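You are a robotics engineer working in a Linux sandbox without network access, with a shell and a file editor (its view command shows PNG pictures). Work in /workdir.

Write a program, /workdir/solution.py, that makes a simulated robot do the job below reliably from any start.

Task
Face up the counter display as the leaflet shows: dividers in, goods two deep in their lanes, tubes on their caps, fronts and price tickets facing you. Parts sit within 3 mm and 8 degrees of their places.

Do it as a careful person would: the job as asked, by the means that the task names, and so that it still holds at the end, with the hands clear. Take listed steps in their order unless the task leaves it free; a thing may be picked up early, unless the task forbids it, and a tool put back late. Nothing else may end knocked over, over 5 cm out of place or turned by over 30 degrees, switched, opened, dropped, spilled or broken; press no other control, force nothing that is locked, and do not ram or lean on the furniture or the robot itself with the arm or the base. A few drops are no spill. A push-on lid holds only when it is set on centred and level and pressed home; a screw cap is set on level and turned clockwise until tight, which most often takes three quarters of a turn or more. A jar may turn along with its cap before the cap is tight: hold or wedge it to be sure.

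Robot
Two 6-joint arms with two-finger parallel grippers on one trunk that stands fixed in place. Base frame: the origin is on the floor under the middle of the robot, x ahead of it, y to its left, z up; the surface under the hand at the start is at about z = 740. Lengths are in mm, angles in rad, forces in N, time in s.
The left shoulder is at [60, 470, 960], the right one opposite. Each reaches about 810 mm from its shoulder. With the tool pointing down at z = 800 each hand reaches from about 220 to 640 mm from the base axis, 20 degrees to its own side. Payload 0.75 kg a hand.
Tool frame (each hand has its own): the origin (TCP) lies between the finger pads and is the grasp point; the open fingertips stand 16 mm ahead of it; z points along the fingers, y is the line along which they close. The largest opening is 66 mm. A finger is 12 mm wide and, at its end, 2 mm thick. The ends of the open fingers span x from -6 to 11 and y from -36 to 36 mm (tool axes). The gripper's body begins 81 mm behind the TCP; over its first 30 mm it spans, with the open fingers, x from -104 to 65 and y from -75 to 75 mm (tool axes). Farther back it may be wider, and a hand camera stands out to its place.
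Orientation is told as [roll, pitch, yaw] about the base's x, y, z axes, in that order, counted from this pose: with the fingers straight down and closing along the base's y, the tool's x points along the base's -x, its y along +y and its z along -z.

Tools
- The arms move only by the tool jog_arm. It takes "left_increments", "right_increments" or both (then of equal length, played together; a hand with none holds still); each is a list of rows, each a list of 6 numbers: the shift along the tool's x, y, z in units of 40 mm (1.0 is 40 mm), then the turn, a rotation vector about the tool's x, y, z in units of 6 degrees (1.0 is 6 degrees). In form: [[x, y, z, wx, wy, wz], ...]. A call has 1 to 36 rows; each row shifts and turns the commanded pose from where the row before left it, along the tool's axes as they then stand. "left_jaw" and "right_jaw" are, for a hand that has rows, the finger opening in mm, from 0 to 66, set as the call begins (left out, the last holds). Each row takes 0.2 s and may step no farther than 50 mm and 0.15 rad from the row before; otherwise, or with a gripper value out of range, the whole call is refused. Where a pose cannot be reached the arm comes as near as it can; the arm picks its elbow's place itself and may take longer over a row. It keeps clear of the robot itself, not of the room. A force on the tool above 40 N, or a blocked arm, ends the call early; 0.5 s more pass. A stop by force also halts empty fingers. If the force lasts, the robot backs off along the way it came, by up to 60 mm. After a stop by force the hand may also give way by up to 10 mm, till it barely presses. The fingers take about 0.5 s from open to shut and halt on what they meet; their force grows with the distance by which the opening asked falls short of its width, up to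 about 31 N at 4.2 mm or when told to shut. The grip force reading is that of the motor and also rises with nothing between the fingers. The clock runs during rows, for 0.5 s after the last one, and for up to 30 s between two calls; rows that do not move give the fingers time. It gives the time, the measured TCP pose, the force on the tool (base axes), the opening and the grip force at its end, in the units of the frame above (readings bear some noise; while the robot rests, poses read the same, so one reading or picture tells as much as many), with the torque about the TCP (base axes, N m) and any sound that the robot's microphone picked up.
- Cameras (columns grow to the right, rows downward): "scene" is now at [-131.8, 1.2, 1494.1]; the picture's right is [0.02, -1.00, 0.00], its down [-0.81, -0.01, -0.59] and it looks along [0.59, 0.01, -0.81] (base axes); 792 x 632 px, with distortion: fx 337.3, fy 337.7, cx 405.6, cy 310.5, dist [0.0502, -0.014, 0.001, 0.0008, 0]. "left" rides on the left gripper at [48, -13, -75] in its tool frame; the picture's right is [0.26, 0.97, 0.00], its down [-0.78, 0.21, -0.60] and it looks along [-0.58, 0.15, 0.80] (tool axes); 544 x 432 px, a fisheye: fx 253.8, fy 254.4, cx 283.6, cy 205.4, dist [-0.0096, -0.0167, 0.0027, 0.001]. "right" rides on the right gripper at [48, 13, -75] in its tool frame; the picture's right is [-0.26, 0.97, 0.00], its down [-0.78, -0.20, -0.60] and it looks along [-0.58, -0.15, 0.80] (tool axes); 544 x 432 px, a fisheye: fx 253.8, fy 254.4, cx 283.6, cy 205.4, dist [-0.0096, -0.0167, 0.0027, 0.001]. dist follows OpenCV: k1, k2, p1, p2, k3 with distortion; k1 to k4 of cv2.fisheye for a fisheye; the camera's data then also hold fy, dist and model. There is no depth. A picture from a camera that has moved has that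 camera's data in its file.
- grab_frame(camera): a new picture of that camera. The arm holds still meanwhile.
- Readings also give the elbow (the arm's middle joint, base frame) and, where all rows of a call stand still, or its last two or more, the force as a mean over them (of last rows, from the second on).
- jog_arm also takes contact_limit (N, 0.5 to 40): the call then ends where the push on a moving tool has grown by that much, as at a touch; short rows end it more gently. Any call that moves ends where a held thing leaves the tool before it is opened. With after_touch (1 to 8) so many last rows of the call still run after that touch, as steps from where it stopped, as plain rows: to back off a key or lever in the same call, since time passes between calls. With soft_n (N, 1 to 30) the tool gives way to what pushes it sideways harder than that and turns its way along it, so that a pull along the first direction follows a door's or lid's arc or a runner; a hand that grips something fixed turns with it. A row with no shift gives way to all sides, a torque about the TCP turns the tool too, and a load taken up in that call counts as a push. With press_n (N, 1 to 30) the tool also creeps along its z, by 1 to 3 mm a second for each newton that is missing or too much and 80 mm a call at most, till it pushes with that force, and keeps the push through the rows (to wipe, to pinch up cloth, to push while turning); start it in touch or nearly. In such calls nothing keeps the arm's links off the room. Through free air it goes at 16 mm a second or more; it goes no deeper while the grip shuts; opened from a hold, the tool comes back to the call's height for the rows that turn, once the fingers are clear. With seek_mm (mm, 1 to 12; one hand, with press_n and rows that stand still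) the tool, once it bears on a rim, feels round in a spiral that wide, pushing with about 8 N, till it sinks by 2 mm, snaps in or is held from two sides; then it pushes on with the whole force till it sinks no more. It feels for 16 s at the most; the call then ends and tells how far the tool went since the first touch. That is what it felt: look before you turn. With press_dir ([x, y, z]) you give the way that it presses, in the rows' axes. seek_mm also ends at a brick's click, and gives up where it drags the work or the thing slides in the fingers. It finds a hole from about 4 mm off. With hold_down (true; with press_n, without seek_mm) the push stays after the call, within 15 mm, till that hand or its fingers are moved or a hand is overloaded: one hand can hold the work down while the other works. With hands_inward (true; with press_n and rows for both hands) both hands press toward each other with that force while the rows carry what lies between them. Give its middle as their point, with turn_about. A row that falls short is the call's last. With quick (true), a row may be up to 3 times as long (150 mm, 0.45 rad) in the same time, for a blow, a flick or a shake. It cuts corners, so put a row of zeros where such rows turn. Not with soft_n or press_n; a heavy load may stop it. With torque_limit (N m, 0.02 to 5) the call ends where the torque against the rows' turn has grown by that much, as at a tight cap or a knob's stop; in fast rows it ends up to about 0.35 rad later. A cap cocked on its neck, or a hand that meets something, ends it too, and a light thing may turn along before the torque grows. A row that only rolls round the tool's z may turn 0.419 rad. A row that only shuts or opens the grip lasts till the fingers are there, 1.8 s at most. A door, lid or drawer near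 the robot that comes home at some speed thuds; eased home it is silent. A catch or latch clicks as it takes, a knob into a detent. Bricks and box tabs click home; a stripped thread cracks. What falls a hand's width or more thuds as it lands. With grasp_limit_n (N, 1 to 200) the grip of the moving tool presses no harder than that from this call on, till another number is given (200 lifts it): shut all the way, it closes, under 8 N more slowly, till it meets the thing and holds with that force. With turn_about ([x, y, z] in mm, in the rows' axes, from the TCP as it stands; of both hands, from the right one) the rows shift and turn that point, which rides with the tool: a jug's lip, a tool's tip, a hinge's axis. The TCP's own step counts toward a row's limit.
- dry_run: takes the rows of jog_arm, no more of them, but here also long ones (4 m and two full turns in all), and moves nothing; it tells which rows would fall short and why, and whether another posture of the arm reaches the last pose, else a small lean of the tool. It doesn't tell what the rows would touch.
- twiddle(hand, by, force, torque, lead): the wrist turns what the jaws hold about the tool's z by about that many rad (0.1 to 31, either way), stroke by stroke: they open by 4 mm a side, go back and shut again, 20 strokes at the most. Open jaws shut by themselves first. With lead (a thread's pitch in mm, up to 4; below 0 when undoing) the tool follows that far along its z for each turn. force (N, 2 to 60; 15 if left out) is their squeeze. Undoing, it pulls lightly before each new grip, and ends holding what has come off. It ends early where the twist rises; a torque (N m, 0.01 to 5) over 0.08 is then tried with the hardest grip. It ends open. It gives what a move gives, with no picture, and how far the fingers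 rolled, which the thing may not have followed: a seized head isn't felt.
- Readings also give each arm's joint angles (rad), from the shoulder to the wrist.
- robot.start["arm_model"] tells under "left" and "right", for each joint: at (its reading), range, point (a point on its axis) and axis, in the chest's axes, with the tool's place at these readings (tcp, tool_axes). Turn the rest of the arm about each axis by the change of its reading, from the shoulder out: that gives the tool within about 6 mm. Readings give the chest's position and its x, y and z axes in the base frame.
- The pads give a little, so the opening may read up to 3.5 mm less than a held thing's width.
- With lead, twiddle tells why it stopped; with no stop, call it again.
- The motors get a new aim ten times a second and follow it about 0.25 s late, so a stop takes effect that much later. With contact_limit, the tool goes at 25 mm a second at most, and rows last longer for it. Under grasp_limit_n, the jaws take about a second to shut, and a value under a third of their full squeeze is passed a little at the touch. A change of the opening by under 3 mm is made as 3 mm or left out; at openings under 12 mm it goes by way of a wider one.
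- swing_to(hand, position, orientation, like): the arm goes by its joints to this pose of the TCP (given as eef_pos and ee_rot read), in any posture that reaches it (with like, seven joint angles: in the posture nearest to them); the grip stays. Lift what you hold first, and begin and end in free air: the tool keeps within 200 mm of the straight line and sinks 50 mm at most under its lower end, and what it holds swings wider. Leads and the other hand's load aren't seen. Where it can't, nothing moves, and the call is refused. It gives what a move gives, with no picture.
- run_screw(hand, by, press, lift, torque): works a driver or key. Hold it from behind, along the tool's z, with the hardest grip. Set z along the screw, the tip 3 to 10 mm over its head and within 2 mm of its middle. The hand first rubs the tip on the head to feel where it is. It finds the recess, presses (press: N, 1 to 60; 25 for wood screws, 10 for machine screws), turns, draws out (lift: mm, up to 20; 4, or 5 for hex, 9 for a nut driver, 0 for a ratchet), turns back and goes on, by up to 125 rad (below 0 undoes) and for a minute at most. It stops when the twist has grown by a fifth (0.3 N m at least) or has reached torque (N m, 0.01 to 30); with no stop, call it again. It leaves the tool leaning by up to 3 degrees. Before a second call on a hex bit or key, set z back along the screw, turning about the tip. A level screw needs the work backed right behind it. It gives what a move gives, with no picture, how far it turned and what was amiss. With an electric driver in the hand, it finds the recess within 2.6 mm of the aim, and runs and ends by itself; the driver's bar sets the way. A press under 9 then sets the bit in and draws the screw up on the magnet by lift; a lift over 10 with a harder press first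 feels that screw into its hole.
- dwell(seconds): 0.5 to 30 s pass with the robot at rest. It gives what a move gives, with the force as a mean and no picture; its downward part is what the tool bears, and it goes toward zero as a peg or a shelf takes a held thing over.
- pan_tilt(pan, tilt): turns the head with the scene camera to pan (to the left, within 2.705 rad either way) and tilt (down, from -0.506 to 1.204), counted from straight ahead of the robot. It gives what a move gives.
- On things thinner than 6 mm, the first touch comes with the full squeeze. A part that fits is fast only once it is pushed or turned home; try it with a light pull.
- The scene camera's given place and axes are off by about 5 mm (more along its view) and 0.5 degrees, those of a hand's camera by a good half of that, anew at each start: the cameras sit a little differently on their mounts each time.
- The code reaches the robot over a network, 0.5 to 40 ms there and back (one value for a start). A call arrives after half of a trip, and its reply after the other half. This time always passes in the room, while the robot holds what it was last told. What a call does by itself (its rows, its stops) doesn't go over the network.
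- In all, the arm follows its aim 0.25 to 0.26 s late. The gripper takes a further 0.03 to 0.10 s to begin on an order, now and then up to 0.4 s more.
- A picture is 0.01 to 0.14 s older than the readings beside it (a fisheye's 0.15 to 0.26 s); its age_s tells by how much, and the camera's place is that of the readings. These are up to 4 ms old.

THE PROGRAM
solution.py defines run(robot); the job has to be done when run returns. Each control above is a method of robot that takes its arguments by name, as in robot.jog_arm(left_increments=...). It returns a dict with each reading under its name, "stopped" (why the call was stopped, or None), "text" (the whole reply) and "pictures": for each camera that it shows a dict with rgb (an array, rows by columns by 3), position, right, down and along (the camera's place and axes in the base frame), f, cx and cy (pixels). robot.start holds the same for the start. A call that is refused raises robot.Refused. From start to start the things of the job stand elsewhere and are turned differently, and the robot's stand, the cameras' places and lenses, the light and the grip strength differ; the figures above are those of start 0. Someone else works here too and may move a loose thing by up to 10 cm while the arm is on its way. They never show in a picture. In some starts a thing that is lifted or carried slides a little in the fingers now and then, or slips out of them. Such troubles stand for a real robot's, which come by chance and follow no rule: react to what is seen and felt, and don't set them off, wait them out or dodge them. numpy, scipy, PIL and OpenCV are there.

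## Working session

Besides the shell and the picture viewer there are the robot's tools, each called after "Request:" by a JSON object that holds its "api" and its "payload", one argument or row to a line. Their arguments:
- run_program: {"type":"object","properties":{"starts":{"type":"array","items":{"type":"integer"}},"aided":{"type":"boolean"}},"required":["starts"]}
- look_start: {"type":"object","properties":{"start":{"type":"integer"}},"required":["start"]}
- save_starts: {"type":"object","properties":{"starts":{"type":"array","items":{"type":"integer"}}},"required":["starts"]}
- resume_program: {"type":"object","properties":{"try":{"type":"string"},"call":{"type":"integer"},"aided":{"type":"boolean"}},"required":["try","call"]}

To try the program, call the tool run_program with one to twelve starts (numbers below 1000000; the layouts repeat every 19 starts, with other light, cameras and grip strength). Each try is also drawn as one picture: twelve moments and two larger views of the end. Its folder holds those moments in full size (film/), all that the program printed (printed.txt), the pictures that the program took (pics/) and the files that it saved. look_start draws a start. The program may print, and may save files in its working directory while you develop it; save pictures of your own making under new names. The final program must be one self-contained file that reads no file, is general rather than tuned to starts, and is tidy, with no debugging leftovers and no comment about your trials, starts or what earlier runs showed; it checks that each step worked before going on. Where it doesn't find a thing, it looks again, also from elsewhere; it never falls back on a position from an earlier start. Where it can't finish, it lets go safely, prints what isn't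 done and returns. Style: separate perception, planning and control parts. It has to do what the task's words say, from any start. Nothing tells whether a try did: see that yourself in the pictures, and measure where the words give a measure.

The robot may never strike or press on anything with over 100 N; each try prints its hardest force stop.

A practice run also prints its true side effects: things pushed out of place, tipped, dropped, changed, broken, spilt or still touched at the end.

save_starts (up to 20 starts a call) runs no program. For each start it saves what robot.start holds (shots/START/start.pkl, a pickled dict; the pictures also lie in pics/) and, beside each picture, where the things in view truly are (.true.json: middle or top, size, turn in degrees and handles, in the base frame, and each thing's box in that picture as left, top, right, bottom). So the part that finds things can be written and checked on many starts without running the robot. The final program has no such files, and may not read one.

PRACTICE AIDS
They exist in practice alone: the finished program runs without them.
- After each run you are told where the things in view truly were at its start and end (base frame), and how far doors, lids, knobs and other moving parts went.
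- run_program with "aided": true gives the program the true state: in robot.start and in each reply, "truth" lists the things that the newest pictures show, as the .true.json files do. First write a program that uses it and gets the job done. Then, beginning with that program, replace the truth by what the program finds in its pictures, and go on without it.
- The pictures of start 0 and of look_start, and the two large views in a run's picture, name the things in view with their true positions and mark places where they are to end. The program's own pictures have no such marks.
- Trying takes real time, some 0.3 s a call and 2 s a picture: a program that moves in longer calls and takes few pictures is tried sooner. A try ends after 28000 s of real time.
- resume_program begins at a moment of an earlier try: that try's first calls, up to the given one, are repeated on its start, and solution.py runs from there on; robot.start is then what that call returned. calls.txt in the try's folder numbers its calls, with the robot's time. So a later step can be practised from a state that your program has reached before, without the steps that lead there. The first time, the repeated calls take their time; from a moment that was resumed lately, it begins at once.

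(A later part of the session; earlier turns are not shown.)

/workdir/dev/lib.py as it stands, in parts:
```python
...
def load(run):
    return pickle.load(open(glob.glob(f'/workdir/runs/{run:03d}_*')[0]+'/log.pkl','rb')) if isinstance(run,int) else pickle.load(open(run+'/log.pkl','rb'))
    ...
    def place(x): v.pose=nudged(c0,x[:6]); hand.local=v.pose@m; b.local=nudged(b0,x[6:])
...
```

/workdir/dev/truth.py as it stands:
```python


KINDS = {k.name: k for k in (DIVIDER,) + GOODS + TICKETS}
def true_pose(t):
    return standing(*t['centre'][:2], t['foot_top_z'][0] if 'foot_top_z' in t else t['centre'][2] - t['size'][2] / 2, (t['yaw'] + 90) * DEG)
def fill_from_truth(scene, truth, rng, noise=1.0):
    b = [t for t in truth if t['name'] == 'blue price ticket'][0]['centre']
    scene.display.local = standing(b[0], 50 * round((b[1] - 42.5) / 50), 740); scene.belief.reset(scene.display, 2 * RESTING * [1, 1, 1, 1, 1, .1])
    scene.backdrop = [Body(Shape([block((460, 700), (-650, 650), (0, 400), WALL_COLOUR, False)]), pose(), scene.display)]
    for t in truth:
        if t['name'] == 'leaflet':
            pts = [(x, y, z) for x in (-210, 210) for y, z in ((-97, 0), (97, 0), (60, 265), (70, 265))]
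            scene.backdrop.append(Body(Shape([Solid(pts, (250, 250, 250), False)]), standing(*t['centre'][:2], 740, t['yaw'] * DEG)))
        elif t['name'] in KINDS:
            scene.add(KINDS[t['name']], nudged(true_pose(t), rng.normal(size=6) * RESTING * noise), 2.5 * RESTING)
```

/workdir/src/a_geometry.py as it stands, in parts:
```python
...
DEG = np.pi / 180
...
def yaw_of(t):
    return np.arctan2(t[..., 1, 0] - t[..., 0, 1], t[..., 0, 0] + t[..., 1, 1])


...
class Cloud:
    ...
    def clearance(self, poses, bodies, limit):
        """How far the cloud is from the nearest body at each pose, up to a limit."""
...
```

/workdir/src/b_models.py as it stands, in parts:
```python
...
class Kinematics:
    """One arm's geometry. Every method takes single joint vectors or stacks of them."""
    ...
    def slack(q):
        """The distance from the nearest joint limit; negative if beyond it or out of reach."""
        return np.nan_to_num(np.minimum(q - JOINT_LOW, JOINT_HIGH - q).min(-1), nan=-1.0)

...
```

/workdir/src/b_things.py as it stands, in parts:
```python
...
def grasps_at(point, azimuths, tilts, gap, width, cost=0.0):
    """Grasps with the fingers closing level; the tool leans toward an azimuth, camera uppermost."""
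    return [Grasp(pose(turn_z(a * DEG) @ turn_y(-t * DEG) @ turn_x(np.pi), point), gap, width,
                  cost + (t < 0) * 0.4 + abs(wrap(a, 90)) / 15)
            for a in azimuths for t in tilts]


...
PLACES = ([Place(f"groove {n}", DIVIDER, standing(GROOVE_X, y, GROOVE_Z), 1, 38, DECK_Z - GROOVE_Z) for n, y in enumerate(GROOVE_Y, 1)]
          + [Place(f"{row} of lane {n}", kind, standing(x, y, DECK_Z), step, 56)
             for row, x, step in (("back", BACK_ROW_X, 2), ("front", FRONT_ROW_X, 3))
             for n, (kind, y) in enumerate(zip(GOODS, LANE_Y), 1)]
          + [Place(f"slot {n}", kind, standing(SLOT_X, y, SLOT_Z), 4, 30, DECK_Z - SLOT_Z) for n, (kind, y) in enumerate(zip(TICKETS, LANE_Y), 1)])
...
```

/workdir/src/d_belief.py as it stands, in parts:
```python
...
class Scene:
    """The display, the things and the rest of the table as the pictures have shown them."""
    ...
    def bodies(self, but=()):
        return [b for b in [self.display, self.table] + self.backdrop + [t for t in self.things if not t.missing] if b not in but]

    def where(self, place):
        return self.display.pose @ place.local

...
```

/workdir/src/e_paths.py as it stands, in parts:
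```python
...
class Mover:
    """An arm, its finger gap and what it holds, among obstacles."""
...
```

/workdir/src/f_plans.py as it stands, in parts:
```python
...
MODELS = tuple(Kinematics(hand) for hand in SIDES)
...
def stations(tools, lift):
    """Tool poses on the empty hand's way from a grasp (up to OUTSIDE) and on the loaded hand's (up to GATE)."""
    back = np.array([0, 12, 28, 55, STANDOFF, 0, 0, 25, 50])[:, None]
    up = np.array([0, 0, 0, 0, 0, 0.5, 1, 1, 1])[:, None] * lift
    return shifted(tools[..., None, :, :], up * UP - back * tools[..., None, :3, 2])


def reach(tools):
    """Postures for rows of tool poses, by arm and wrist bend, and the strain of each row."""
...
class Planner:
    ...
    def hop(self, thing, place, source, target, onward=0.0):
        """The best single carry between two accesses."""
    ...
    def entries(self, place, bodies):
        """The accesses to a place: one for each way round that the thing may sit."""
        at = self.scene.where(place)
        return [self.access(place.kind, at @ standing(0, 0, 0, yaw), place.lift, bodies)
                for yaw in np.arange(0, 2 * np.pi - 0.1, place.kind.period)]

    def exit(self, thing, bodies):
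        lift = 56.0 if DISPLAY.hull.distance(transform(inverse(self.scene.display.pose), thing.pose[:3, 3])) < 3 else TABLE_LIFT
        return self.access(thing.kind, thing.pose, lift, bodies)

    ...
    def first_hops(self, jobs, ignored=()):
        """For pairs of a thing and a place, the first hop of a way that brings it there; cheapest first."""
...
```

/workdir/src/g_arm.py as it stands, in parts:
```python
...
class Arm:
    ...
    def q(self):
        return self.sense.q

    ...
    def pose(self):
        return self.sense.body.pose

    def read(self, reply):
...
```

```bash
cd /workdir/dev; cat > t2.py <<'EOF'
exec(open('lib.py').read()); exec(open('truth.py').read())
import sys
def start_truth(st):
    tr={}
    for c in ('scene','left','right'):
        for t in json.load(open(f'/workdir/shots/{st}/pics/000_{c}.true.json'))['things']: tr[(t['name'],*t['centre'])]=t
    return list(tr.values())
def describe(hop):
    g=hop.grasp.pose; z=g[:3,2]
    return '%-18s %s -> %-16s (%4.0f %4.0f %4.0f) %s h%3.0f tilt %2.0f cost %.1f'%(hop.thing.kind.name,np.round(hop.thing.pose[:2,3]),hop.place.name if hop.place else 'spot',*hop.goal[:2,3],yaw_of(hop.goal)/DEG,hop.hand[0],g[2,3],np.arccos(-z[2])/DEG,hop.cost)
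def why(sc,pl,t,p):
    out=''
    for B in (sc.bodies(but=(t,)),[b for b in sc.bodies() if not isinstance(b,Thing) or b.place],[sc.display,sc.table]):
        out+=' | src %s tgt %s'%(pl.exit(t,B).costs.min((1,2)),np.min([e.costs.min((1,2)) for e in pl.entries(p,B)],0))
    print('     ',t.kind.name,np.round(t.pose[:2,3]),round(yaw_of(t.pose)/DEG),p.name,out)
if __name__=='__main__':
  for st in map(int,sys.argv[1:]):
    rng=np.random.default_rng(0); sc=Scene(); fill_from_truth(sc,start_truth(st),rng,0); pl=Planner(sc,rng); print('start',st,len(sc.things),sc.display.pose[:2,3]); N=0
    for step in (1,2,3):
        for n in range(14):
            t0=time.time(); jobs=[(t,p) for p in PLACES if p.step==step and not any(t.place is p for t in sc.things) for t in sc.things if t.kind is p.kind and t.place is None]
            if not jobs: break
            hops=pl.first_hops(jobs)
            if not hops:
                print('  STUCK')
                for t,p in jobs: why(sc,pl,t,p)
                t,p=jobs[0]; t.local=sc.where(p); t.place=p; continue
            h=hops[0]; N+=1; print('  ',describe(h),'%.1fs'%(time.time()-t0),flush=True); h.thing.local=sc.display.pose@h.goal; h.thing.place=h.place
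    print('hops',N)
EOF
(OMP_NUM_THREADS=1 python t2.py 1 4 6 7 > /tmp/t2a.txt 2>&1 &) ; OMP_NUM_THREADS=1 timeout 570 python t2.py 8 12 15 9 > /tmp/t2b.txt 2>&1; sleep 20; grep -h -E "start|STUCK|src" /tmp/t2?.txt
```

```text
start 1 15 [408.   0.]
  STUCK
      lane divider [330.  83.] 116 groove 2  | src [0.57 3.25] tgt [inf inf] | src [0.26 0.55] tgt [inf inf] | src [0.26 0.55] tgt [inf inf]
  STUCK
      orange tube [ 713. -161.] -166 front of lane 1  | src [inf inf] tgt [0.6 inf] | src [inf inf] tgt [0.6 inf] | src [inf inf] tgt [0.31  inf]
start 4 15 [358. 100.]
  STUCK
      white tube [625.   0.] -127 front of lane 3  | src [inf inf] tgt [inf inf] | src [inf inf] tgt [5.77  inf] | src [inf inf] tgt [0.3  0.74]
start 6 15 [ 408. -100.]
  STUCK
      lane divider [340. 151.] -114 groove 1  | src [0.24  inf] tgt [inf inf] | src [0.24  inf] tgt [inf inf] | src [0.24  inf] tgt [inf inf]
      lane divider [ 356. -108.] 123 groove 1  | src [inf inf] tgt [inf inf] | src [inf inf] tgt [inf inf] | src [inf inf] tgt [inf inf]
      lane divider [340. 151.] -114 groove 2  | src [0.24  inf] tgt [inf inf] | src [0.24  inf] tgt [ inf 0.45] | src [0.24  inf] tgt [ inf 0.45]
      lane divider [ 356. -108.] 123 groove 2  | src [inf inf] tgt [inf inf] | src [inf inf] tgt [ inf 0.45] | src [inf inf] tgt [ inf 0.45]
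  STUCK
      lane divider [ 356. -108.] 123 groove 2  | src [inf inf] tgt [inf inf] | src [inf inf] tgt [ inf 0.45] | src [inf inf] tgt [ inf 0.45]
  STUCK
      white tube [526. 418.] 19 back of lane 3  | src [0.32  inf] tgt [inf inf] | src [0.32  inf] tgt [ inf 5.81] | src [0.32  inf] tgt [ inf 0.38]
      white tube [ 513. -420.] -175 back of lane 3  | src [ inf 0.34] tgt [inf inf] | src [ inf 0.34] tgt [ inf 5.81] | src [ inf 0.34] tgt [ inf 0.38]
start 7 15 [ 358. -300.]
  STUCK
      navy tube [ 618. -336.] 98 back of lane 2  | src [inf inf] tgt [ inf 5.79] | src [inf inf] tgt [ inf 3.62] | src [inf inf] tgt [ inf 0.42]
      navy tube [574. 149.] -44 back of lane 2  | src [0.54  inf] tgt [ inf 5.79] | src [0.54  inf] tgt [ inf 3.62] | src [0.54  inf] tgt [ inf 0.42]
start 8 15 [408. -50.]
  STUCK
      navy tube [ 677. -203.] 114 back of lane 2  | src [inf inf] tgt [inf inf] | src [inf inf] tgt [inf inf] | src [inf inf] tgt [ inf 1.39]
      navy tube [674.  74.] -119 back of lane 2  | src [inf inf] tgt [inf inf] | src [inf inf] tgt [inf inf] | src [inf inf] tgt [ inf 1.39]
  STUCK
      navy tube [674.  74.] -119 front of lane 2  | src [inf inf] tgt [inf 0.9] | src [inf inf] tgt [inf 0.9] | src [inf inf] tgt [0.82 0.58]
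      white tube [672. 183.] -25 front of lane 3  | src [1.15  inf] tgt [ inf 1.56] | src [1.15  inf] tgt [ inf 1.24] | src [1.15  inf] tgt [ inf 0.32]
  STUCK
      white tube [672. 183.] -25 front of lane 3  | src [1.15  inf] tgt [inf inf] | src [1.15  inf] tgt [ inf 5.79] | src [1.15  inf] tgt [ inf 0.32]
start 12 15 [ 358. -100.]
  STUCK
      navy tube [ 614. -267.] -52 front of lane 2  | src [inf inf] tgt [inf 0.6] | src [inf inf] tgt [inf 0.6] | src [inf inf] tgt [0.71 0.3 ]
      white tube [ 422. -287.] -172 front of lane 3  | src [inf inf] tgt [ inf 0.39] | src [inf inf] tgt [ inf 0.29] | src [inf inf] tgt [ inf 0.29]
      green serum box [ 400. -171.] -83 front of lane 4  | src [inf inf] tgt [inf 0.3] | src [inf inf] tgt [inf 0.3] | src [inf inf] tgt [inf 0.3]
  STUCK
      white tube [ 422. -287.] -172 front of lane 3  | src [inf inf] tgt [ inf 0.39] | src [inf inf] tgt [ inf 0.39] | src [inf inf] tgt [ inf 0.29]
      green serum box [ 400. -171.] -83 front of lane 4  | src [inf inf] tgt [inf 0.3] | src [inf inf] tgt [inf 0.3] | src [inf inf] tgt [inf 0.3]
  STUCK
      green serum box [ 400. -171.] -83 front of lane 4  | src [inf inf] tgt [ inf 3.79] | src [inf inf] tgt [ inf 2.17] | src [inf inf] tgt [inf 0.3]
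start 15 15 [358. 100.]
  STUCK
      white tube [638.  -2.] 165 front of lane 3  | src [inf inf] tgt [inf inf] | src [inf inf] tgt [5.77  inf] | src [inf inf] tgt [0.3  0.74]
start 9 15 [ 358. -100.]
```

```bash
cd /workdir/dev; cat > t3.py <<'EOF'
exec(open('t2.py').read().split("if __name__")[0])
rng=np.random.default_rng(0); sc=Scene(); fill_from_truth(sc,start_truth(1),rng,0); pl=Planner(sc,rng)
B=[b for b in sc.bodies() if not isinstance(b,Thing) or 'ticket' in b.kind.name]
at=sc.where(PLACES[1])
for x in (0,-25,-40):
  for z in (47,40):
    for az,t in [(0,30),(0,42),(0,48),(0,54),(0,60),(0,66),(180,-42),(180,-54),(180,-60),(180,-66),(180,-72),(180,-78)]:
        g=grasps_at((x,0,z),(az,),(t,),28,3.8)[0]; T=stations(at@g.pose,38); q,c=reach(T)
        qq=q[1]; b=np.argmax(Kinematics.slack(qq).min(-1)); 
        cl=Mover(MODELS[1],B,28).clearance(qq[b]) if np.isfinite(qq[b]).all() else None
        print(x,z,az,t,c[1],np.round(qq[b,0],2),None if cl is None else np.round(cl))
EOF
OMP_NUM_THREADS=1 python t3.py | grep -v None
```

```text
0 47 0 48 [inf inf] [ 0.91  1.24  0.54 -0.81  0.95 -1.89] [ 7. 13. 20. 30. 30. 24. 30. 30. 30.]
0 47 0 54 [inf inf] [ 0.92  1.2   0.66 -0.99  0.88 -1.71] [ 0. -2.  5. 20. 30.  9. 27. 30. 30.]
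0 47 0 60 [inf inf] [ 0.94  1.2   0.73 -1.18  0.86 -1.53] [ 3. -1. -2.  3. 30.  3. 12. 25. 30.]
0 47 0 66 [inf inf] [ 0.95  1.21  0.78 -1.36  0.87 -1.37] [-3. -2. -1.  0. 30.  7.  8.  6. 17.]
0 47 180 -54 [inf inf] [ 0.92  1.2   0.66 -0.99  0.88  1.44] [21. 27. 29. 30. 30. 30. 30. 30. 30.]
0 47 180 -60 [inf inf] [ 0.94  1.2   0.73 -1.18  0.86  1.61] [15. 21. 27. 21. 30. 27. 30. 30. 30.]
0 47 180 -66 [inf inf] [ 0.95  1.21  0.78 -1.36  0.87  1.77] [ 6. 10. 21. 10. 16. 25. 29. 30. 30.]
0 47 180 -72 [inf inf] [ 0.96  1.24  0.79 -1.52  0.9   1.91] [-4.  4. 16.  3.  3. 15. 25. 30. 26.]
0 47 180 -78 [inf inf] [ 0.97  1.28  0.79 -1.67  0.95  2.03] [-13.  -1.  11.   6.  -2.   6.  19.  30.  14.]
0 40 0 48 [inf inf] [ 0.91  1.25  0.54 -0.81  0.94 -1.88] [ 2.  6. 13. 30. 30. 17. 30. 30. 30.]
0 40 0 54 [inf inf] [ 0.92  1.22  0.65 -1.    0.88 -1.7 ] [ 0. -2. -1. 13. 30.  3. 20. 30. 30.]
0 40 0 60 [inf inf] [ 0.94  1.22  0.72 -1.19  0.85 -1.52] [ 3. -1. -2.  3. 30.  3.  5. 18. 30.]
0 40 0 66 [inf inf] [ 0.95  1.23  0.76 -1.37  0.86 -1.36] [-3. -5. -1. -1. 29.  6.  7.  1. 12.]
0 40 180 -54 [inf inf] [ 0.92  1.22  0.65 -1.    0.88  1.44] [14. 21. 25. 25. 30. 30. 30. 30. 30.]
0 40 180 -60 [inf inf] [ 0.94  1.22  0.72 -1.19  0.85  1.62] [ 8. 14. 22. 15. 27. 27. 30. 30. 30.]
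0 40 180 -66 [inf inf] [ 0.95  1.23  0.76 -1.37  0.86  1.78] [-1.  7. 18.  4.  9. 18. 29. 30. 30.]
0 40 180 -72 [inf inf] [ 0.96  1.26  0.78 -1.53  0.9   1.92] [-8.  1. 11.  3.  0.  8. 23. 30. 21.]
0 40 180 -78 [inf inf] [ 0.97  1.29  0.77 -1.67  0.95  2.03] [-11.  -3.   7.   6.  -2.  -1.  18.  23.  11.]
-25 47 0 42 [inf inf] [ 0.92  1.16  0.65 -0.7   0.97 -1.92] [15. 24. 30. 30. 30. 30. 30. 30. 30.]
-25 47 0 48 [inf inf] [ 0.94  1.13  0.76 -0.88  0.9  -1.75] [ 3.  9. 20. 30. 30. 20. 30. 30. 30.]
-25 47 0 54 [inf inf] [ 0.96  1.12  0.84 -1.06  0.86 -1.58] [ 2.  1.  7. 28. 30.  8. 26. 30. 30.]
-25 47 0 60 [inf inf] [ 0.98  1.12  0.89 -1.24  0.86 -1.41] [-1. -2.  3. 24. 30. -1. 12. 25. 30.]
-25 47 0 66 [inf inf] [ 0.99  1.14  0.92 -1.41  0.88 -1.26] [-2. -1. -1. 22. 30. -1. -1.  8. 22.]
-25 47 180 -42 [inf inf] [ 0.92  1.16  0.65 -0.7   0.97  1.22] [20. 22. 26. 30. 30. 30. 30. 30. 30.]
-25 47 180 -54 [inf inf] [ 0.96  1.12  0.84 -1.06  0.86  1.56] [18. 20. 20. 30. 30. 30. 30. 30. 30.]
-25 47 180 -60 [inf inf] [ 0.98  1.12  0.89 -1.24  0.86  1.73] [17. 16. 11. 17. 30. 26. 30. 30. 30.]
-25 47 180 -66 [inf inf] [ 0.99  1.14  0.92 -1.41  0.88  1.88] [14. 17.  2.  2. 25. 25. 28. 28. 30.]
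-25 47 180 -72 [inf inf] [ 1.    1.17  0.93 -1.56  0.93  2.01] [10. 16.  4.  0. 22. 17. 30. 19. 24.]
-25 47 180 -78 [inf inf] [ 1.01  1.21  0.92 -1.7   0.99  2.11] [ 8. 11.  7. -2. 10. 12. 25. 10. 10.]
-25 40 0 42 [inf inf] [ 0.92  1.17  0.65 -0.71  0.96 -1.91] [ 9. 17. 25. 30. 30. 27. 30. 30. 30.]
-25 40 0 48 [inf inf] [ 0.94  1.14  0.76 -0.88  0.89 -1.74] [ 1.  2. 13. 30. 30. 13. 30. 30. 30.]
-25 40 0 54 [inf inf] [ 0.96  1.13  0.83 -1.07  0.86 -1.57] [-2. -2.  7. 25. 30.  2. 19. 30. 30.]
-25 40 0 60 [inf inf] [ 0.98  1.14  0.88 -1.25  0.86 -1.4 ] [-2. -2.  1. 23. 30. -1.  5. 18. 30.]
-25 40 0 66 [inf inf] [ 0.99  1.16  0.91 -1.42  0.88 -1.25] [-8. -3. -2. 17. 30. -1. -1.  2. 22.]
-25 40 180 -42 [inf inf] [ 0.92  1.17  0.65 -0.71  0.96  1.23] [13. 17. 20. 30. 30. 27. 30. 30. 30.]
-25 40 180 -54 [inf inf] [ 0.96  1.13  0.83 -1.07  0.86  1.57] [13. 15. 15. 25. 30. 26. 30. 30. 30.]
-25 40 180 -60 [inf inf] [ 0.98  1.14  0.88 -1.25  0.86  1.74] [11. 13.  8. 10. 27. 26. 30. 30. 30.]
-25 40 180 -66 [inf inf] [ 0.99  1.16  0.91 -1.42  0.88  1.89] [ 9. 11.  2. -1. 25. 21. 28. 24. 30.]
-25 40 180 -72 [inf inf] [ 1.    1.19  0.92 -1.57  0.93  2.02] [ 7.  9.  4.  0. 17. 17. 27. 14. 17.]
-25 40 180 -78 [inf inf] [ 1.01  1.23  0.91 -1.7   0.99  2.12] [ 1.  4.  3. -2.  3. 10. 18. 10.  5.]
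-40 47 0 30 [inf inf] [ 0.9   1.23  0.41 -0.44  1.18 -2.14] [17. 20. 30. 30. 30. 26. 30. 30. 30.]
-40 47 0 42 [inf inf] [ 0.94  1.1   0.77 -0.74  0.94 -1.85] [15. 20. 30. 30. 30. 29. 30. 30. 30.]
-40 47 0 48 [inf inf] [ 0.96  1.08  0.86 -0.91  0.88 -1.69] [ 1. 10. 22. 30. 30. 20. 30. 30. 30.]
-40 47 0 54 [inf inf] [ 0.98  1.08  0.92 -1.09  0.86 -1.52] [-1.  5. 18. 30. 30.  7. 26. 30. 30.]
-40 47 0 60 [inf inf] [ 1.    1.09  0.97 -1.27  0.87 -1.36] [-2.  2. 15. 30. 30. -1. 12. 25. 30.]
-40 47 0 66 [inf inf] [ 1.01  1.11  0.99 -1.43  0.9  -1.21] [-2. -1. 13. 30. 30. -2.  0. 14. 30.]
-40 47 180 -42 [inf inf] [ 0.94  1.1   0.77 -0.74  0.94  1.29] [13. 15. 26. 30. 30. 25. 30. 30. 30.]
-40 47 180 -54 [inf inf] [ 0.98  1.08  0.92 -1.09  0.86  1.62] [13. 12. 16. 30. 30. 23. 30. 30. 30.]
-40 47 180 -60 [inf inf] [ 1.    1.09  0.97 -1.27  0.87  1.79] [11.  7.  7. 17. 30. 18. 30. 30. 30.]
-40 47 180 -66 [inf inf] [ 1.01  1.11  0.99 -1.43  0.9   1.93] [12.  2. -1. 10. 30. 13. 24. 28. 30.]
-40 47 180 -72 [inf inf] [ 1.02  1.14  1.   -1.58  0.95  2.05] [12.  4. -1.  4. 24. 16. 16. 16. 24.]
-40 47 180 -78 [inf inf] [ 1.03  1.18  0.99 -1.7   1.01  2.15] [ 8.  7. -2.  1. 12. 20. 20.  8. 10.]
-40 40 0 30 [inf inf] [ 0.9   1.24  0.42 -0.44  1.17 -2.14] [12. 16. 25. 30. 30. 23. 30. 30. 30.]
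-40 40 0 42 [inf inf] [ 0.94  1.11  0.77 -0.74  0.93 -1.84] [ 8. 15. 23. 30. 30. 24. 30. 30. 30.]
-40 40 0 48 [inf inf] [ 0.96  1.09  0.85 -0.92  0.87 -1.68] [ 1. 10. 22. 30. 30. 13. 30. 30. 30.]
-40 40 0 54 [inf inf] [ 0.98  1.09  0.92 -1.1   0.85 -1.51] [-1.  4. 16. 30. 30. -0. 19. 30. 30.]
-40 40 0 60 [inf inf] [ 1.    1.1   0.96 -1.28  0.86 -1.34] [-2.  1. 13. 30. 30. -1.  5. 18. 30.]
-40 40 0 66 [inf inf] [ 1.01  1.13  0.98 -1.44  0.9  -1.2 ] [-7. -2.  6. 24. 30. -2.  0. 13. 30.]
-40 40 180 -42 [inf inf] [ 0.94  1.11  0.77 -0.74  0.93  1.3 ] [ 9. 11. 19. 30. 30. 21. 30. 30. 30.]
-40 40 180 -54 [inf inf] [ 0.98  1.09  0.92 -1.1   0.85  1.63] [ 9.  8.  9. 25. 30. 20. 30. 30. 30.]
-40 40 180 -60 [inf inf] [ 1.    1.1   0.96 -1.28  0.86  1.8 ] [ 8.  1.  1. 12. 30. 13. 24. 30. 30.]
-40 40 180 -66 [inf inf] [ 1.01  1.13  0.98 -1.44  0.9   1.94] [ 7.  2. -1.  8. 30. 13. 20. 21. 30.]
-40 40 180 -72 [inf inf] [ 1.02  1.16  0.99 -1.58  0.95  2.06] [ 6.  4. -1.  4. 17. 16. 16. 11. 17.]
-40 40 180 -78 [inf inf] [ 1.03  1.2   0.98 -1.71  1.01  2.16] [ 1.  1. -2. -0.  5. 16. 20.  2.  3.]
```

```bash
cd /workdir && ls -la src dev && wc -l src/* dev/* && cat src/a_geometry.py src/b_models.py
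```

```text
dev:
total 72596
drwxr-xr-x 2 agent agent     4096 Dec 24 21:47 .
drwxr-xr-x 9 agent agent     4096 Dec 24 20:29 ..
-rw-r--r-- 1 agent agent      508 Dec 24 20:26 an3.py
-rw-r--r-- 1 agent agent      729 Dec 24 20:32 an4.py
-rw-r--r-- 1 agent agent      421 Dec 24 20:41 an5.py
-rw-r--r-- 1 agent agent     1971 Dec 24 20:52 ba.py
-rw-r--r-- 1 agent agent     3679 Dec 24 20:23 ba0.py
-rw-r--r-- 1 agent agent     2907 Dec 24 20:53 ba_b.py
-rw-r--r-- 1 agent agent     1096 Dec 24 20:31 ba_d.py
-rw-r--r-- 1 agent agent      852 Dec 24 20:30 ba_f.py
-rw-r--r-- 1 agent agent     1459 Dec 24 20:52 ba_t.py
-rwxr-xr-x 1 agent agent       77 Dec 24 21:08 bx.sh
-rw-r--r-- 1 agent agent      758 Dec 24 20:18 chk.py
-rw-r--r-- 1 agent agent     1491 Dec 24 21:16 cmds.py
-rw-r--r-- 1 agent agent     2844 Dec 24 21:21 dba.py
-rw-r--r-- 1 agent agent     1002 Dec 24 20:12 e1.py
-rw-r--r-- 1 agent agent     1839 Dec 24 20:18 e2.py
-rw-r--r-- 1 agent agent     1708 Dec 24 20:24 e3.py
-rw-r--r-- 1 agent agent     4148 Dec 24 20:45 e4.py
-rw-r--r-- 1 agent agent     1072 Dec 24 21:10 e5.py
-rw-r--r-- 1 agent agent     1076 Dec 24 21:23 e6.py
-rw-r--r-- 1 agent agent      795 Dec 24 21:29 e7.py
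-rw-r--r-- 1 agent agent      871 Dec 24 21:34 e8.py
-rw-r--r-- 1 agent agent    44210 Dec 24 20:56 err1.pkl
-rw-r--r-- 1 agent agent     2855 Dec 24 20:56 err1.py
-rw-r--r-- 1 agent agent     2545 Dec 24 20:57 err2.py
-rw-r--r-- 1 agent agent     1932 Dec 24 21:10 fake.py
-rw-r--r-- 1 agent agent     2647 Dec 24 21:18 intr.py
-rw-r--r-- 1 agent agent     1062 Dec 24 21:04 lag.py
-rw-r--r-- 1 agent agent     1934 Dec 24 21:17 lag2.py
-rw-r--r-- 1 agent agent     4922 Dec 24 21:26 lib.py
-rw-r--r-- 1 agent agent  3397123 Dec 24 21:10 log.pkl
-rw-r--r-- 1 agent agent     7196 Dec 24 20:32 mdl.py
-rw-r--r-- 1 agent agent 35328128 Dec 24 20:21 plan.npy
-rw-r--r-- 1 agent agent 35328128 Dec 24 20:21 plan2.npy
-rw-r--r-- 1 agent agent      645 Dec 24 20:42 plate.py
-rw-r--r-- 1 agent agent       72 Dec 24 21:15 q.py
-rw-r--r-- 1 agent agent      905 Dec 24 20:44 rec.py
-rw-r--r-- 1 agent agent      788 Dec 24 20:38 rect_hand.py
-rw-r--r-- 1 agent agent      422 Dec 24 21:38 rs.py
-rw-r--r-- 1 agent agent     2842 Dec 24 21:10 spy.py
-rw-r--r-- 1 agent agent      533 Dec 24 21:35 st1.py
-rw-r--r-- 1 agent agent      638 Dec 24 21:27 st2.py
-rw-r--r-- 1 agent agent     1475 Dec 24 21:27 st3.py
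-rw-r--r-- 1 agent agent      748 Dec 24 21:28 st4.py
-rw-r--r-- 1 agent agent      606 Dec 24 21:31 st5.py
-rw-r--r-- 1 agent agent      730 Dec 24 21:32 st6.py
-rw-r--r-- 1 agent agent      517 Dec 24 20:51 t1.py
-rw-r--r-- 1 agent agent     1839 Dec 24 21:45 t2.py
-rw-r--r-- 1 agent agent      746 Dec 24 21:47 t3.py
-rw-r--r-- 1 agent agent     1058 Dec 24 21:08 truth.py
-rw-r--r-- 1 agent agent    10172 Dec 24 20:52 tubes.pkl
-rw-r--r-- 1 agent agent     1254 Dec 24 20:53 unwrap.py
-rw-r--r-- 1 agent agent     7667 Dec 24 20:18 xlib.py

src:
total 108
drwxr-xr-x 2 agent agent  4096 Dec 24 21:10 .
drwxr-xr-x 9 agent agent  4096 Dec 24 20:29 ..
-rw-r--r-- 1 agent agent  9775 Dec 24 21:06 a_geometry.py
-rw-r--r-- 1 agent agent  6504 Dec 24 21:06 b_models.py
-rw-r--r-- 1 agent agent 10628 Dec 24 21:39 b_things.py
-rw-r--r-- 1 agent agent 12512 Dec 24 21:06 c_vision.py
-rw-r--r-- 1 agent agent  8597 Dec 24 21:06 d_belief.py
-rw-r--r-- 1 agent agent  4794 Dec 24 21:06 e_paths.py
-rw-r--r-- 1 agent agent 10671 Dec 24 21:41 f_plans.py
-rw-r--r-- 1 agent agent  8431 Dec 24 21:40 g_arm.py
-rw-r--r-- 1 agent agent  4963 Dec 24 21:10 h_skills.py
     246 src/a_geometry.py
     126 src/b_models.py
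     226 src/b_things.py
     246 src/c_vision.py
     194 src/d_belief.py
      91 src/e_paths.py
     188 src/f_plans.py
     175 src/g_arm.py
     116 src/h_skills.py
      10 dev/an3.py
       9 dev/an4.py
       7 dev/an5.py
      28 dev/ba.py
      36 dev/ba0.py
      32 dev/ba_b.py
      15 dev/ba_d.py
      15 dev/ba_f.py
      19 dev/ba_t.py
       2 dev/bx.sh
      17 dev/chk.py
      22 dev/cmds.py
      36 dev/dba.py
      17 dev/e1.py
      26 dev/e2.py
      35 dev/e3.py
      64 dev/e4.py
      22 dev/e5.py
      26 dev/e6.py
      19 dev/e7.py
      22 dev/e8.py
     105 dev/err1.pkl
      35 dev/err1.py
      42 dev/err2.py
      29 dev/fake.py
      35 dev/intr.py
      17 dev/lag.py
      23 dev/lag2.py
      71 dev/lib.py
    7504 dev/log.pkl
     109 dev/mdl.py
       1 dev/plan.npy
   57881 dev/plan2.npy
      12 dev/plate.py
       1 dev/q.py
      22 dev/rec.py
      15 dev/rect_hand.py
       8 dev/rs.py
      34 dev/spy.py
      10 dev/st1.py
      10 dev/st2.py
      22 dev/st3.py
      11 dev/st4.py
       8 dev/st5.py
      10 dev/st6.py
       9 dev/t1.py
      29 dev/t2.py
      11 dev/t3.py
      15 dev/truth.py
      10 dev/tubes.pkl
      18 dev/unwrap.py
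     143 dev/xlib.py
   68337 total
"""Face up the counter display: dividers, back row, front row, price tickets.

Parts of this file: geometry, models, perception, planning, control, the job.
Lengths are in mm, angles in rad; poses are 4 x 4 matrices in the base frame.
"""
import itertools
from dataclasses import dataclass, field
from functools import cached_property, lru_cache, partial

import cv2
import numpy as np
from scipy.sparse.csgraph import dijkstra
from scipy.spatial import ConvexHull
from scipy.spatial.transform import Rotation

# ======================================================================
# Geometry
# ======================================================================

DEG = np.pi / 180
UP = np.array([0.0, 0.0, 1.0])
TOOL_DOWN = np.diag([-1.0, 1.0, -1.0])


def pose(rotation=None, position=(0, 0, 0)):
    rotation = np.eye(3) if rotation is None else rotation
    out = np.zeros(np.broadcast_shapes(np.shape(rotation)[:-2], np.shape(position)[:-1]) + (4, 4))
    out[..., :3, :3], out[..., :3, 3], out[..., 3, 3] = rotation, position, 1
    return out


def inverse(t):
    back = np.swapaxes(t[..., :3, :3], -1, -2)
    return pose(back, -(back @ t[..., :3, 3:])[..., 0])


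def transform(t, points):
    """Points moved by a pose; a stack of poses gives a stack of point lists."""
    shift = t[:3, 3] if t.ndim == 2 else t[..., None, :3, 3]
    return np.asarray(points, float) @ np.swapaxes(t[..., :3, :3], -1, -2) + shift


def shifted(t, offset):
    return pose(t[..., :3, :3], t[..., :3, 3] + offset)


def unit(v):
    v = np.asarray(v, float)
    return v / (np.linalg.norm(v, axis=-1, keepdims=True) + 1e-12)


def turn(vector):
    return cv2.Rodrigues(np.array(vector, float))[0]


def turn_vector(rotation):
    return Rotation.from_matrix(rotation).as_rotvec()


def turn_about(axis, angle):
    i, j = (axis + 1) % 3, (axis + 2) % 3
    out = np.zeros(np.shape(angle) + (3, 3))
    out[..., axis, axis] = 1
    out[..., i, i] = out[..., j, j] = np.cos(angle)
    out[..., j, i] = np.sin(angle)
    out[..., i, j] = -out[..., j, i]
    return out


turn_x, turn_y, turn_z = (partial(turn_about, axis) for axis in range(3))


def nudged(t, step, pivot=None):
    """The pose shifted by step[:3] and turned by step[3:] about a pivot, all in base axes."""
    pivot = t[:3, 3] if pivot is None else pivot
    rotation = turn(step[3:])
    return pose(rotation @ t[:3, :3], pivot + rotation @ (t[:3, 3] - pivot) + step[:3])


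def difference(a, b):
    """The step that nudges pose b onto pose a."""
    return np.r_[a[:3, 3] - b[:3, 3], turn_vector(a[:3, :3] @ b[:3, :3].T)]


def between(a, b, count):
    """Poses along the straight way from a to b, without a itself."""
    step = difference(b, a)
    return np.array([nudged(a, step * k / count) for k in range(1, count + 1)])


def standing(x, y, z, yaw=0.0):
    return pose(turn_z(yaw), np.stack(np.broadcast_arrays(x, y, z), -1))


def yaw_of(t):
    return np.arctan2(t[..., 1, 0] - t[..., 0, 1], t[..., 0, 0] + t[..., 1, 1])


def tilt_of(t):
    return np.arccos(np.clip(t[..., 2, 2], -1, 1))


def wrap(angle, period=2 * np.pi):
    return (angle + period / 2) % period - period / 2


def corners(xs, ys, zs):
    return np.array(list(itertools.product(xs, ys, zs)), float)


class Solid:
    """A convex piece of a model: its corners, face planes, edges and colour."""

    def __init__(self, points, colour=(0, 0, 0), tracked=True):
        self.points = np.asarray(points, float)
        self.colour = colour
        self.tracked = tracked
        hull = ConvexHull(self.points)
        self.planes = np.unique(np.round(hull.equations, 6), axis=0)
        face, slot = np.nonzero(hull.neighbors > np.arange(len(hull.simplices))[:, None])
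        sides = np.stack([hull.equations[face], hull.equations[hull.neighbors[face, slot]]], 1)
        bend = np.sum(sides[:, 0, :3] * sides[:, 1, :3], 1)
        real = bend < 1 - 1e-8
        self.edges = hull.simplices[face[:, None], (slot[:, None] + [1, 2]) % 3][real]
        self.sides = sides[real]
        self.sharp = bend[real] < 0.75

    def outline(self, eye):
        """The edges that bound or crease the solid as seen from a point."""
        facing = self.sides[..., :3] @ eye + self.sides[..., 3] > 0
        return self.edges[(facing[:, 0] != facing[:, 1]) | (self.sharp & facing[:, 0])]

    def surface(self, spacing):
        """Points on the corners, edges and faces, about so far apart."""
        found = [self.points]
        for a, b in self.points[self.edges]:
            found.append(np.linspace(a, b, int(np.linalg.norm(b - a) / spacing) + 2))
        for a, b, c in self.points[ConvexHull(self.points).simplices]:
            count = int(2 * max(np.linalg.norm(b - a), np.linalg.norm(c - a)) / spacing) + 1
            u, v = np.mgrid[:count + 1, :count + 1].reshape(2, -1, 1) / count
            found.append((a + u * (b - a) + v * (c - a))[(u + v)[:, 0] <= 1])
        found = np.vstack(found)
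        _, first = np.unique(np.floor(found / spacing), axis=0, return_index=True)
        return np.vstack([self.points, found[first[first >= len(self.points)]]])


def block(xs, ys, zs, *looks):
    return Solid(corners(xs, ys, zs), *looks)


class Shape:
    """A rigid model: convex solids, outlines printed on them, and a plainer hull for clearance tests."""

    def __init__(self, solids, hull=None, marks=()):
        self.solids = solids
        self.marks = np.concatenate([np.stack([m[:-1], m[1:]], 1) for m in marks] + [np.zeros((0, 2, 3))])
        self.hull = Shape(hull) if hull else self
        self.planes = np.vstack([s.planes for s in solids])
        self.starts = np.cumsum([0] + [len(s.planes) for s in solids[:-1]])
        self.points = np.vstack([s.points for s in solids])
        self.centre = (self.points.min(0) + self.points.max(0)) / 2
        self.radius = np.linalg.norm(self.points - self.centre, axis=1).max()

    def distance(self, points):
        """A lower bound of each point's distance from the shape; negative inside."""
        heights = self.planes[:, :3] @ points.reshape(-1, 3).T + self.planes[:, 3:]
        each = [heights[start:start + len(s.planes)].max(0) for s, start in zip(self.solids, self.starts)]
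        return np.min(each, 0).reshape(points.shape[:-1])

    def cast(self, eye, rays):
        """Depth, colour and normal where unit rays from a point first meet the shape."""
        count = len(rays)
        depth, colour, normal = np.full(count, np.inf), np.zeros((count, 3)), np.zeros((count, 3))
        offset = self.centre - eye
        near = np.flatnonzero(offset @ offset - (rays @ offset) ** 2 < self.radius ** 2)
        if not len(near):
            return depth, colour, normal
        slope = (self.planes[:, :3] @ rays[near].T + 1e-9).astype(np.float32)
        height = (self.planes[:, :3] @ eye + self.planes[:, 3]).astype(np.float32)
        reach = -height[:, None] / slope
        entering = np.where(slope < 0, reach, -np.inf)
        leaving = np.where(slope > 0, reach, np.inf)
        for solid, start in zip(self.solids, self.starts):
            rows = slice(start, start + len(solid.planes))
            entry = entering[rows].max(0)
            hit = (entry > 0) & (entry < leaving[rows].min(0)) & (entry < depth[near])
            if hit.any():
                index = near[hit]
                depth[index] = entry[hit]
                normal[index] = solid.planes[entering[rows][:, hit].argmax(0), :3]
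                colour[index] = (solid.colour(eye + rays[index] * depth[index, None])
                                 if callable(solid.colour) else solid.colour)
        return depth, colour, normal


class Cloud:
    """Surface points in small clusters, for quick clearance tests."""

    def __init__(self, points, size=24):
        waiting, clusters = [points], []
        while waiting:
            part = waiting.pop()
            if len(part) <= size:
                clusters.append(np.resize(part, (size, 3)))
            else:
                part = part[np.argsort(part[:, np.ptp(part, axis=0).argmax()])]
                waiting += np.split(part, [size * max(1, round(len(part) / size / 2))])
        self.points = np.array(clusters)
        self.centres = (self.points.min(1) + self.points.max(1)) / 2
        self.radii = np.linalg.norm(self.points - self.centres[:, None], axis=2).max(1)

    def clearance(self, poses, bodies, limit):
        """How far the cloud is from the nearest body at each pose, up to a limit."""
        centres, least = transform(poses, self.centres), np.full(len(poses), float(limit))
        for body in bodies:
            shape, back = body.shape.hull, inverse(body.pose)
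            offset = centres - transform(body.pose, shape.centre)
            at, cluster = np.nonzero(np.sum(offset ** 2, -1) < (shape.radius + self.radii + limit) ** 2)
            near = shape.distance(transform(back, centres[at, cluster])) < self.radii[cluster] + limit
            at, cluster = at[near], cluster[near]
            if len(at):
                np.minimum.at(least, at, shape.distance(transform(back @ poses[at], self.points[cluster])).min(1))
        return least


@dataclass(eq=False)
class Body:
    """A shape at a pose, which is counted from the body that carries it, if one does."""
    shape: Shape
    local: np.ndarray
    carrier: "Body" = None

    @property
    def pose(self):
        return self.local if self.carrier is None else self.carrier.pose @ self.local

    @property
    def centre(self):
        return transform(self.pose, self.shape.centre)

    def nudge(self, step):
        self.local = nudged(self.local, step)

    def hand_over(self, carrier):
        self.local = self.pose if carrier is None else inverse(carrier.pose) @ self.pose
        self.carrier = carrier


# ======================================================================
# Models: the robot
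# ======================================================================

TABLE_Z = 740.0
IMAGE_CIRCLE = 274
WALL_COLOUR = np.array([150.0, 152.0, 148.0])
TABLE_COLOUR = (205, 195, 178)
BLACK = (45, 45, 45)
WIDE_OPEN = 66.0
SIDES = {"left": -1.0, "right": 1.0}


def finger_solids(gap):
    tip = [(7.9, 0, 16), (-1.8, 0, 16), (7.9, 1.9, 16), (-1.8, 1.9, 16),
           (19.6, 5.5, -39.5), (19.7, 23.9, -39.5), (-26.9, 6.6, -57), (-26.9, 24, -57)]
    knuckle = [(x, y, z) for y in (6.5, 27) for x, z in
               [(19, -37), (27, -41), (31, -49), (30, -56), (24, -62), (-22, -60), (-22, -52)]]
    carriage = corners((-22.5, 22), (7, 27), (-73, -57))
    return [Solid((np.array(points) + [0, gap / 2, 0]) * [1, side, 1], BLACK, points is tip)
            for side in (1, -1) for points in (tip, knuckle, carriage)]


@lru_cache(None)
def hand_shape(gap):
    """What a hand's own camera sees of it, in the tool frame."""
    return Shape(finger_solids(gap) + [block((-16, 16), (-75, 75), (-99, -72), BLACK, False)])


@lru_cache(None)
def hand_cloud(hand, gap):
    """The whole gripper with its camera and bracket, in the tool frame."""
    rail = np.vstack([corners((-17, 17), (-76, 76), (-99, -73)), corners((-36, 32), (-25, 25), (-101, -82))])
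    bracket = [(x, y, z) for y in (-24, 24) for x, z in [(-95, -91), (-113, -122), (-80, -139), (-35, -110), (-35, -132)]]
    camera = corners((30, 66), SIDES[hand] * np.array([1, 25]), (-94, -71))
    body = [Solid(rail), Solid(bracket), Solid(camera), block((-36, 22), (-20, 20), (-147, -99))]
    fingers = [solid.surface(4 if solid.tracked else 9) for solid in finger_solids(gap)]
    return Cloud(np.vstack(fingers + [solid.surface(11) for solid in body]))


ROBOT_BASE = Body(Shape([block((-300, 188), (-620, 620), (600, 838)), block((-220, -40), (-90, 90), (838, 1600))]
                        + [block((-40, 135), (y - 75, y + 75), (838, 1000)) for y in (-470, 470)]), pose())

UPPER_ARM, FOREARM, WRIST_TO_TOOL = 305.9, 300.0, 199.7
ELBOW_BEND = np.arctan2(60, 300)
JOINT_LOW = np.array([-2.0, -1.6, ELBOW_BEND + 0.22, -2.95, -1.73, -2.95])
JOINT_HIGH = np.array([2.0, 1.12, 2.85, 2.95, 1.9, 2.95])
JOINT_WEIGHT = np.array([1.5, 1.5, 1.0, 0.4, 0.6, 0.35])
ARM_RADII = np.array([45, 45, 45, 45, 38, 36, 36, 38, 42, 42, 42, 36])


class Kinematics:
    """One arm's geometry. Every method takes single joint vectors or stacks of them."""

    def __init__(self, hand):
        self.hand, self.side = hand, SIDES[hand]
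        self.shoulder = np.array([60.0, -470.0 * self.side, 960.0])

    def links(self, q):
        """The elbow, the wrist, the tool pose and the six joint axes."""
        q = np.asarray(q, float)
        waist = turn_z(self.side * q[..., 0])
        elbow = self.shoulder + (waist @ turn_y(q[..., 1] + ELBOW_BEND))[..., 2] * UPPER_ARM
        forearm = waist @ turn_y(q[..., 1] + q[..., 2]) @ turn_z(self.side * q[..., 3])
        wrist = elbow + forearm[..., 2] * FOREARM
        tool = forearm @ turn_y(q[..., 4]) @ turn_z(self.side * q[..., 5])
        axes = np.stack([self.side * waist[..., 2], waist[..., 1], waist[..., 1],
                         self.side * forearm[..., 2], forearm[..., 1], self.side * tool[..., 2]], -2)
        return elbow, wrist, pose(tool, wrist + tool[..., 2] * WRIST_TO_TOOL), axes

    def tool(self, q):
        return self.links(q)[2]

    def jacobian(self, q, point=None):
        """Shift of a point on the tool, and turn of the tool, for each joint (6 x 6)."""
        elbow, wrist, tool, axes = self.links(q)
        origins = np.array([self.shoulder, self.shoulder, elbow, wrist, wrist, wrist])
        return np.vstack([np.cross(axes, (tool[:3, 3] if point is None else point) - origins).T, axes.T])

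    def torques(self, q, payload=0.0):
        """What the arm's weight and a payload in kg put on each joint, in N m."""
        elbow, wrist, tool, _ = self.links(q)
        masses = [(0.8, 0.3 * self.shoulder + 0.7 * elbow, 2), (0.74, 0.43 * elbow + 0.57 * wrist, 3),
                  (0.96, wrist + 85 * tool[:3, 2], 6), (payload, tool[:3, 3], 6)]
        return sum(-9.81e-3 * kg * self.jacobian(q, at)[2] * (np.arange(6) < joints) for kg, at, joints in masses)

    def solve(self, poses):
        """Joint angles for tool poses, one set for each way of bending the wrist; NaN beyond reach."""
        reach = poses[..., :3, 3] - poses[..., :3, 2] * WRIST_TO_TOOL - self.shoulder
        cosine = (np.sum(reach ** 2, -1) - UPPER_ARM ** 2 - FOREARM ** 2) / (2 * UPPER_ARM * FOREARM)
        bend = np.arccos(np.clip(cosine, -1, 1))
        azimuth = np.arctan2(reach[..., 1], reach[..., 0])
        lean = (np.arctan2(np.hypot(reach[..., 0], reach[..., 1]), reach[..., 2])
                - np.arctan2(FOREARM * np.sin(bend), UPPER_ARM + FOREARM * np.cos(bend)))
        w = np.swapaxes(turn_z(azimuth) @ turn_y(lean + bend), -1, -2) @ poses[..., :3, :3]
        q = np.stack([np.stack([self.side * azimuth, lean - ELBOW_BEND, bend + ELBOW_BEND,
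                                self.side * np.arctan2(way * w[..., 1, 2], way * w[..., 0, 2]),
                                way * np.arccos(np.clip(w[..., 2, 2], -1, 1)),
                                self.side * np.arctan2(way * w[..., 2, 1], -way * w[..., 2, 0])], -1)
                      for way in (1, -1)], -2)
        return np.where(np.abs(cosine)[..., None, None] < 1, q, np.nan)

    @staticmethod
    def slack(q):
        """The distance from the nearest joint limit; negative if beyond it or out of reach."""
        return np.nan_to_num(np.minimum(q - JOINT_LOW, JOINT_HIGH - q).min(-1), nan=-1.0)

    def track(self, poses, q):
        """Joint angles along a row of poses, going on from q; None if the arm cannot follow."""
        path = []
        for options in self.solve(np.asarray(poses)):
            jump = np.abs(options - q).max(1)
            if not np.min(jump) < 0.7 or self.slack(options[np.argmin(jump)]) < 0:
                return None
            q = options[np.argmin(jump)]
            path.append(q)

    def line(self, q, goal, step=8.0):
        """Joint angles along the straight way of the tool from posture q to a goal pose."""
        start = self.tool(q)
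        way = difference(goal, start)
        count = 1 + int(max(np.linalg.norm(way[:3]), 200 * np.linalg.norm(way[3:])) / step)
        return self.track(between(start, goal, count), q)
```

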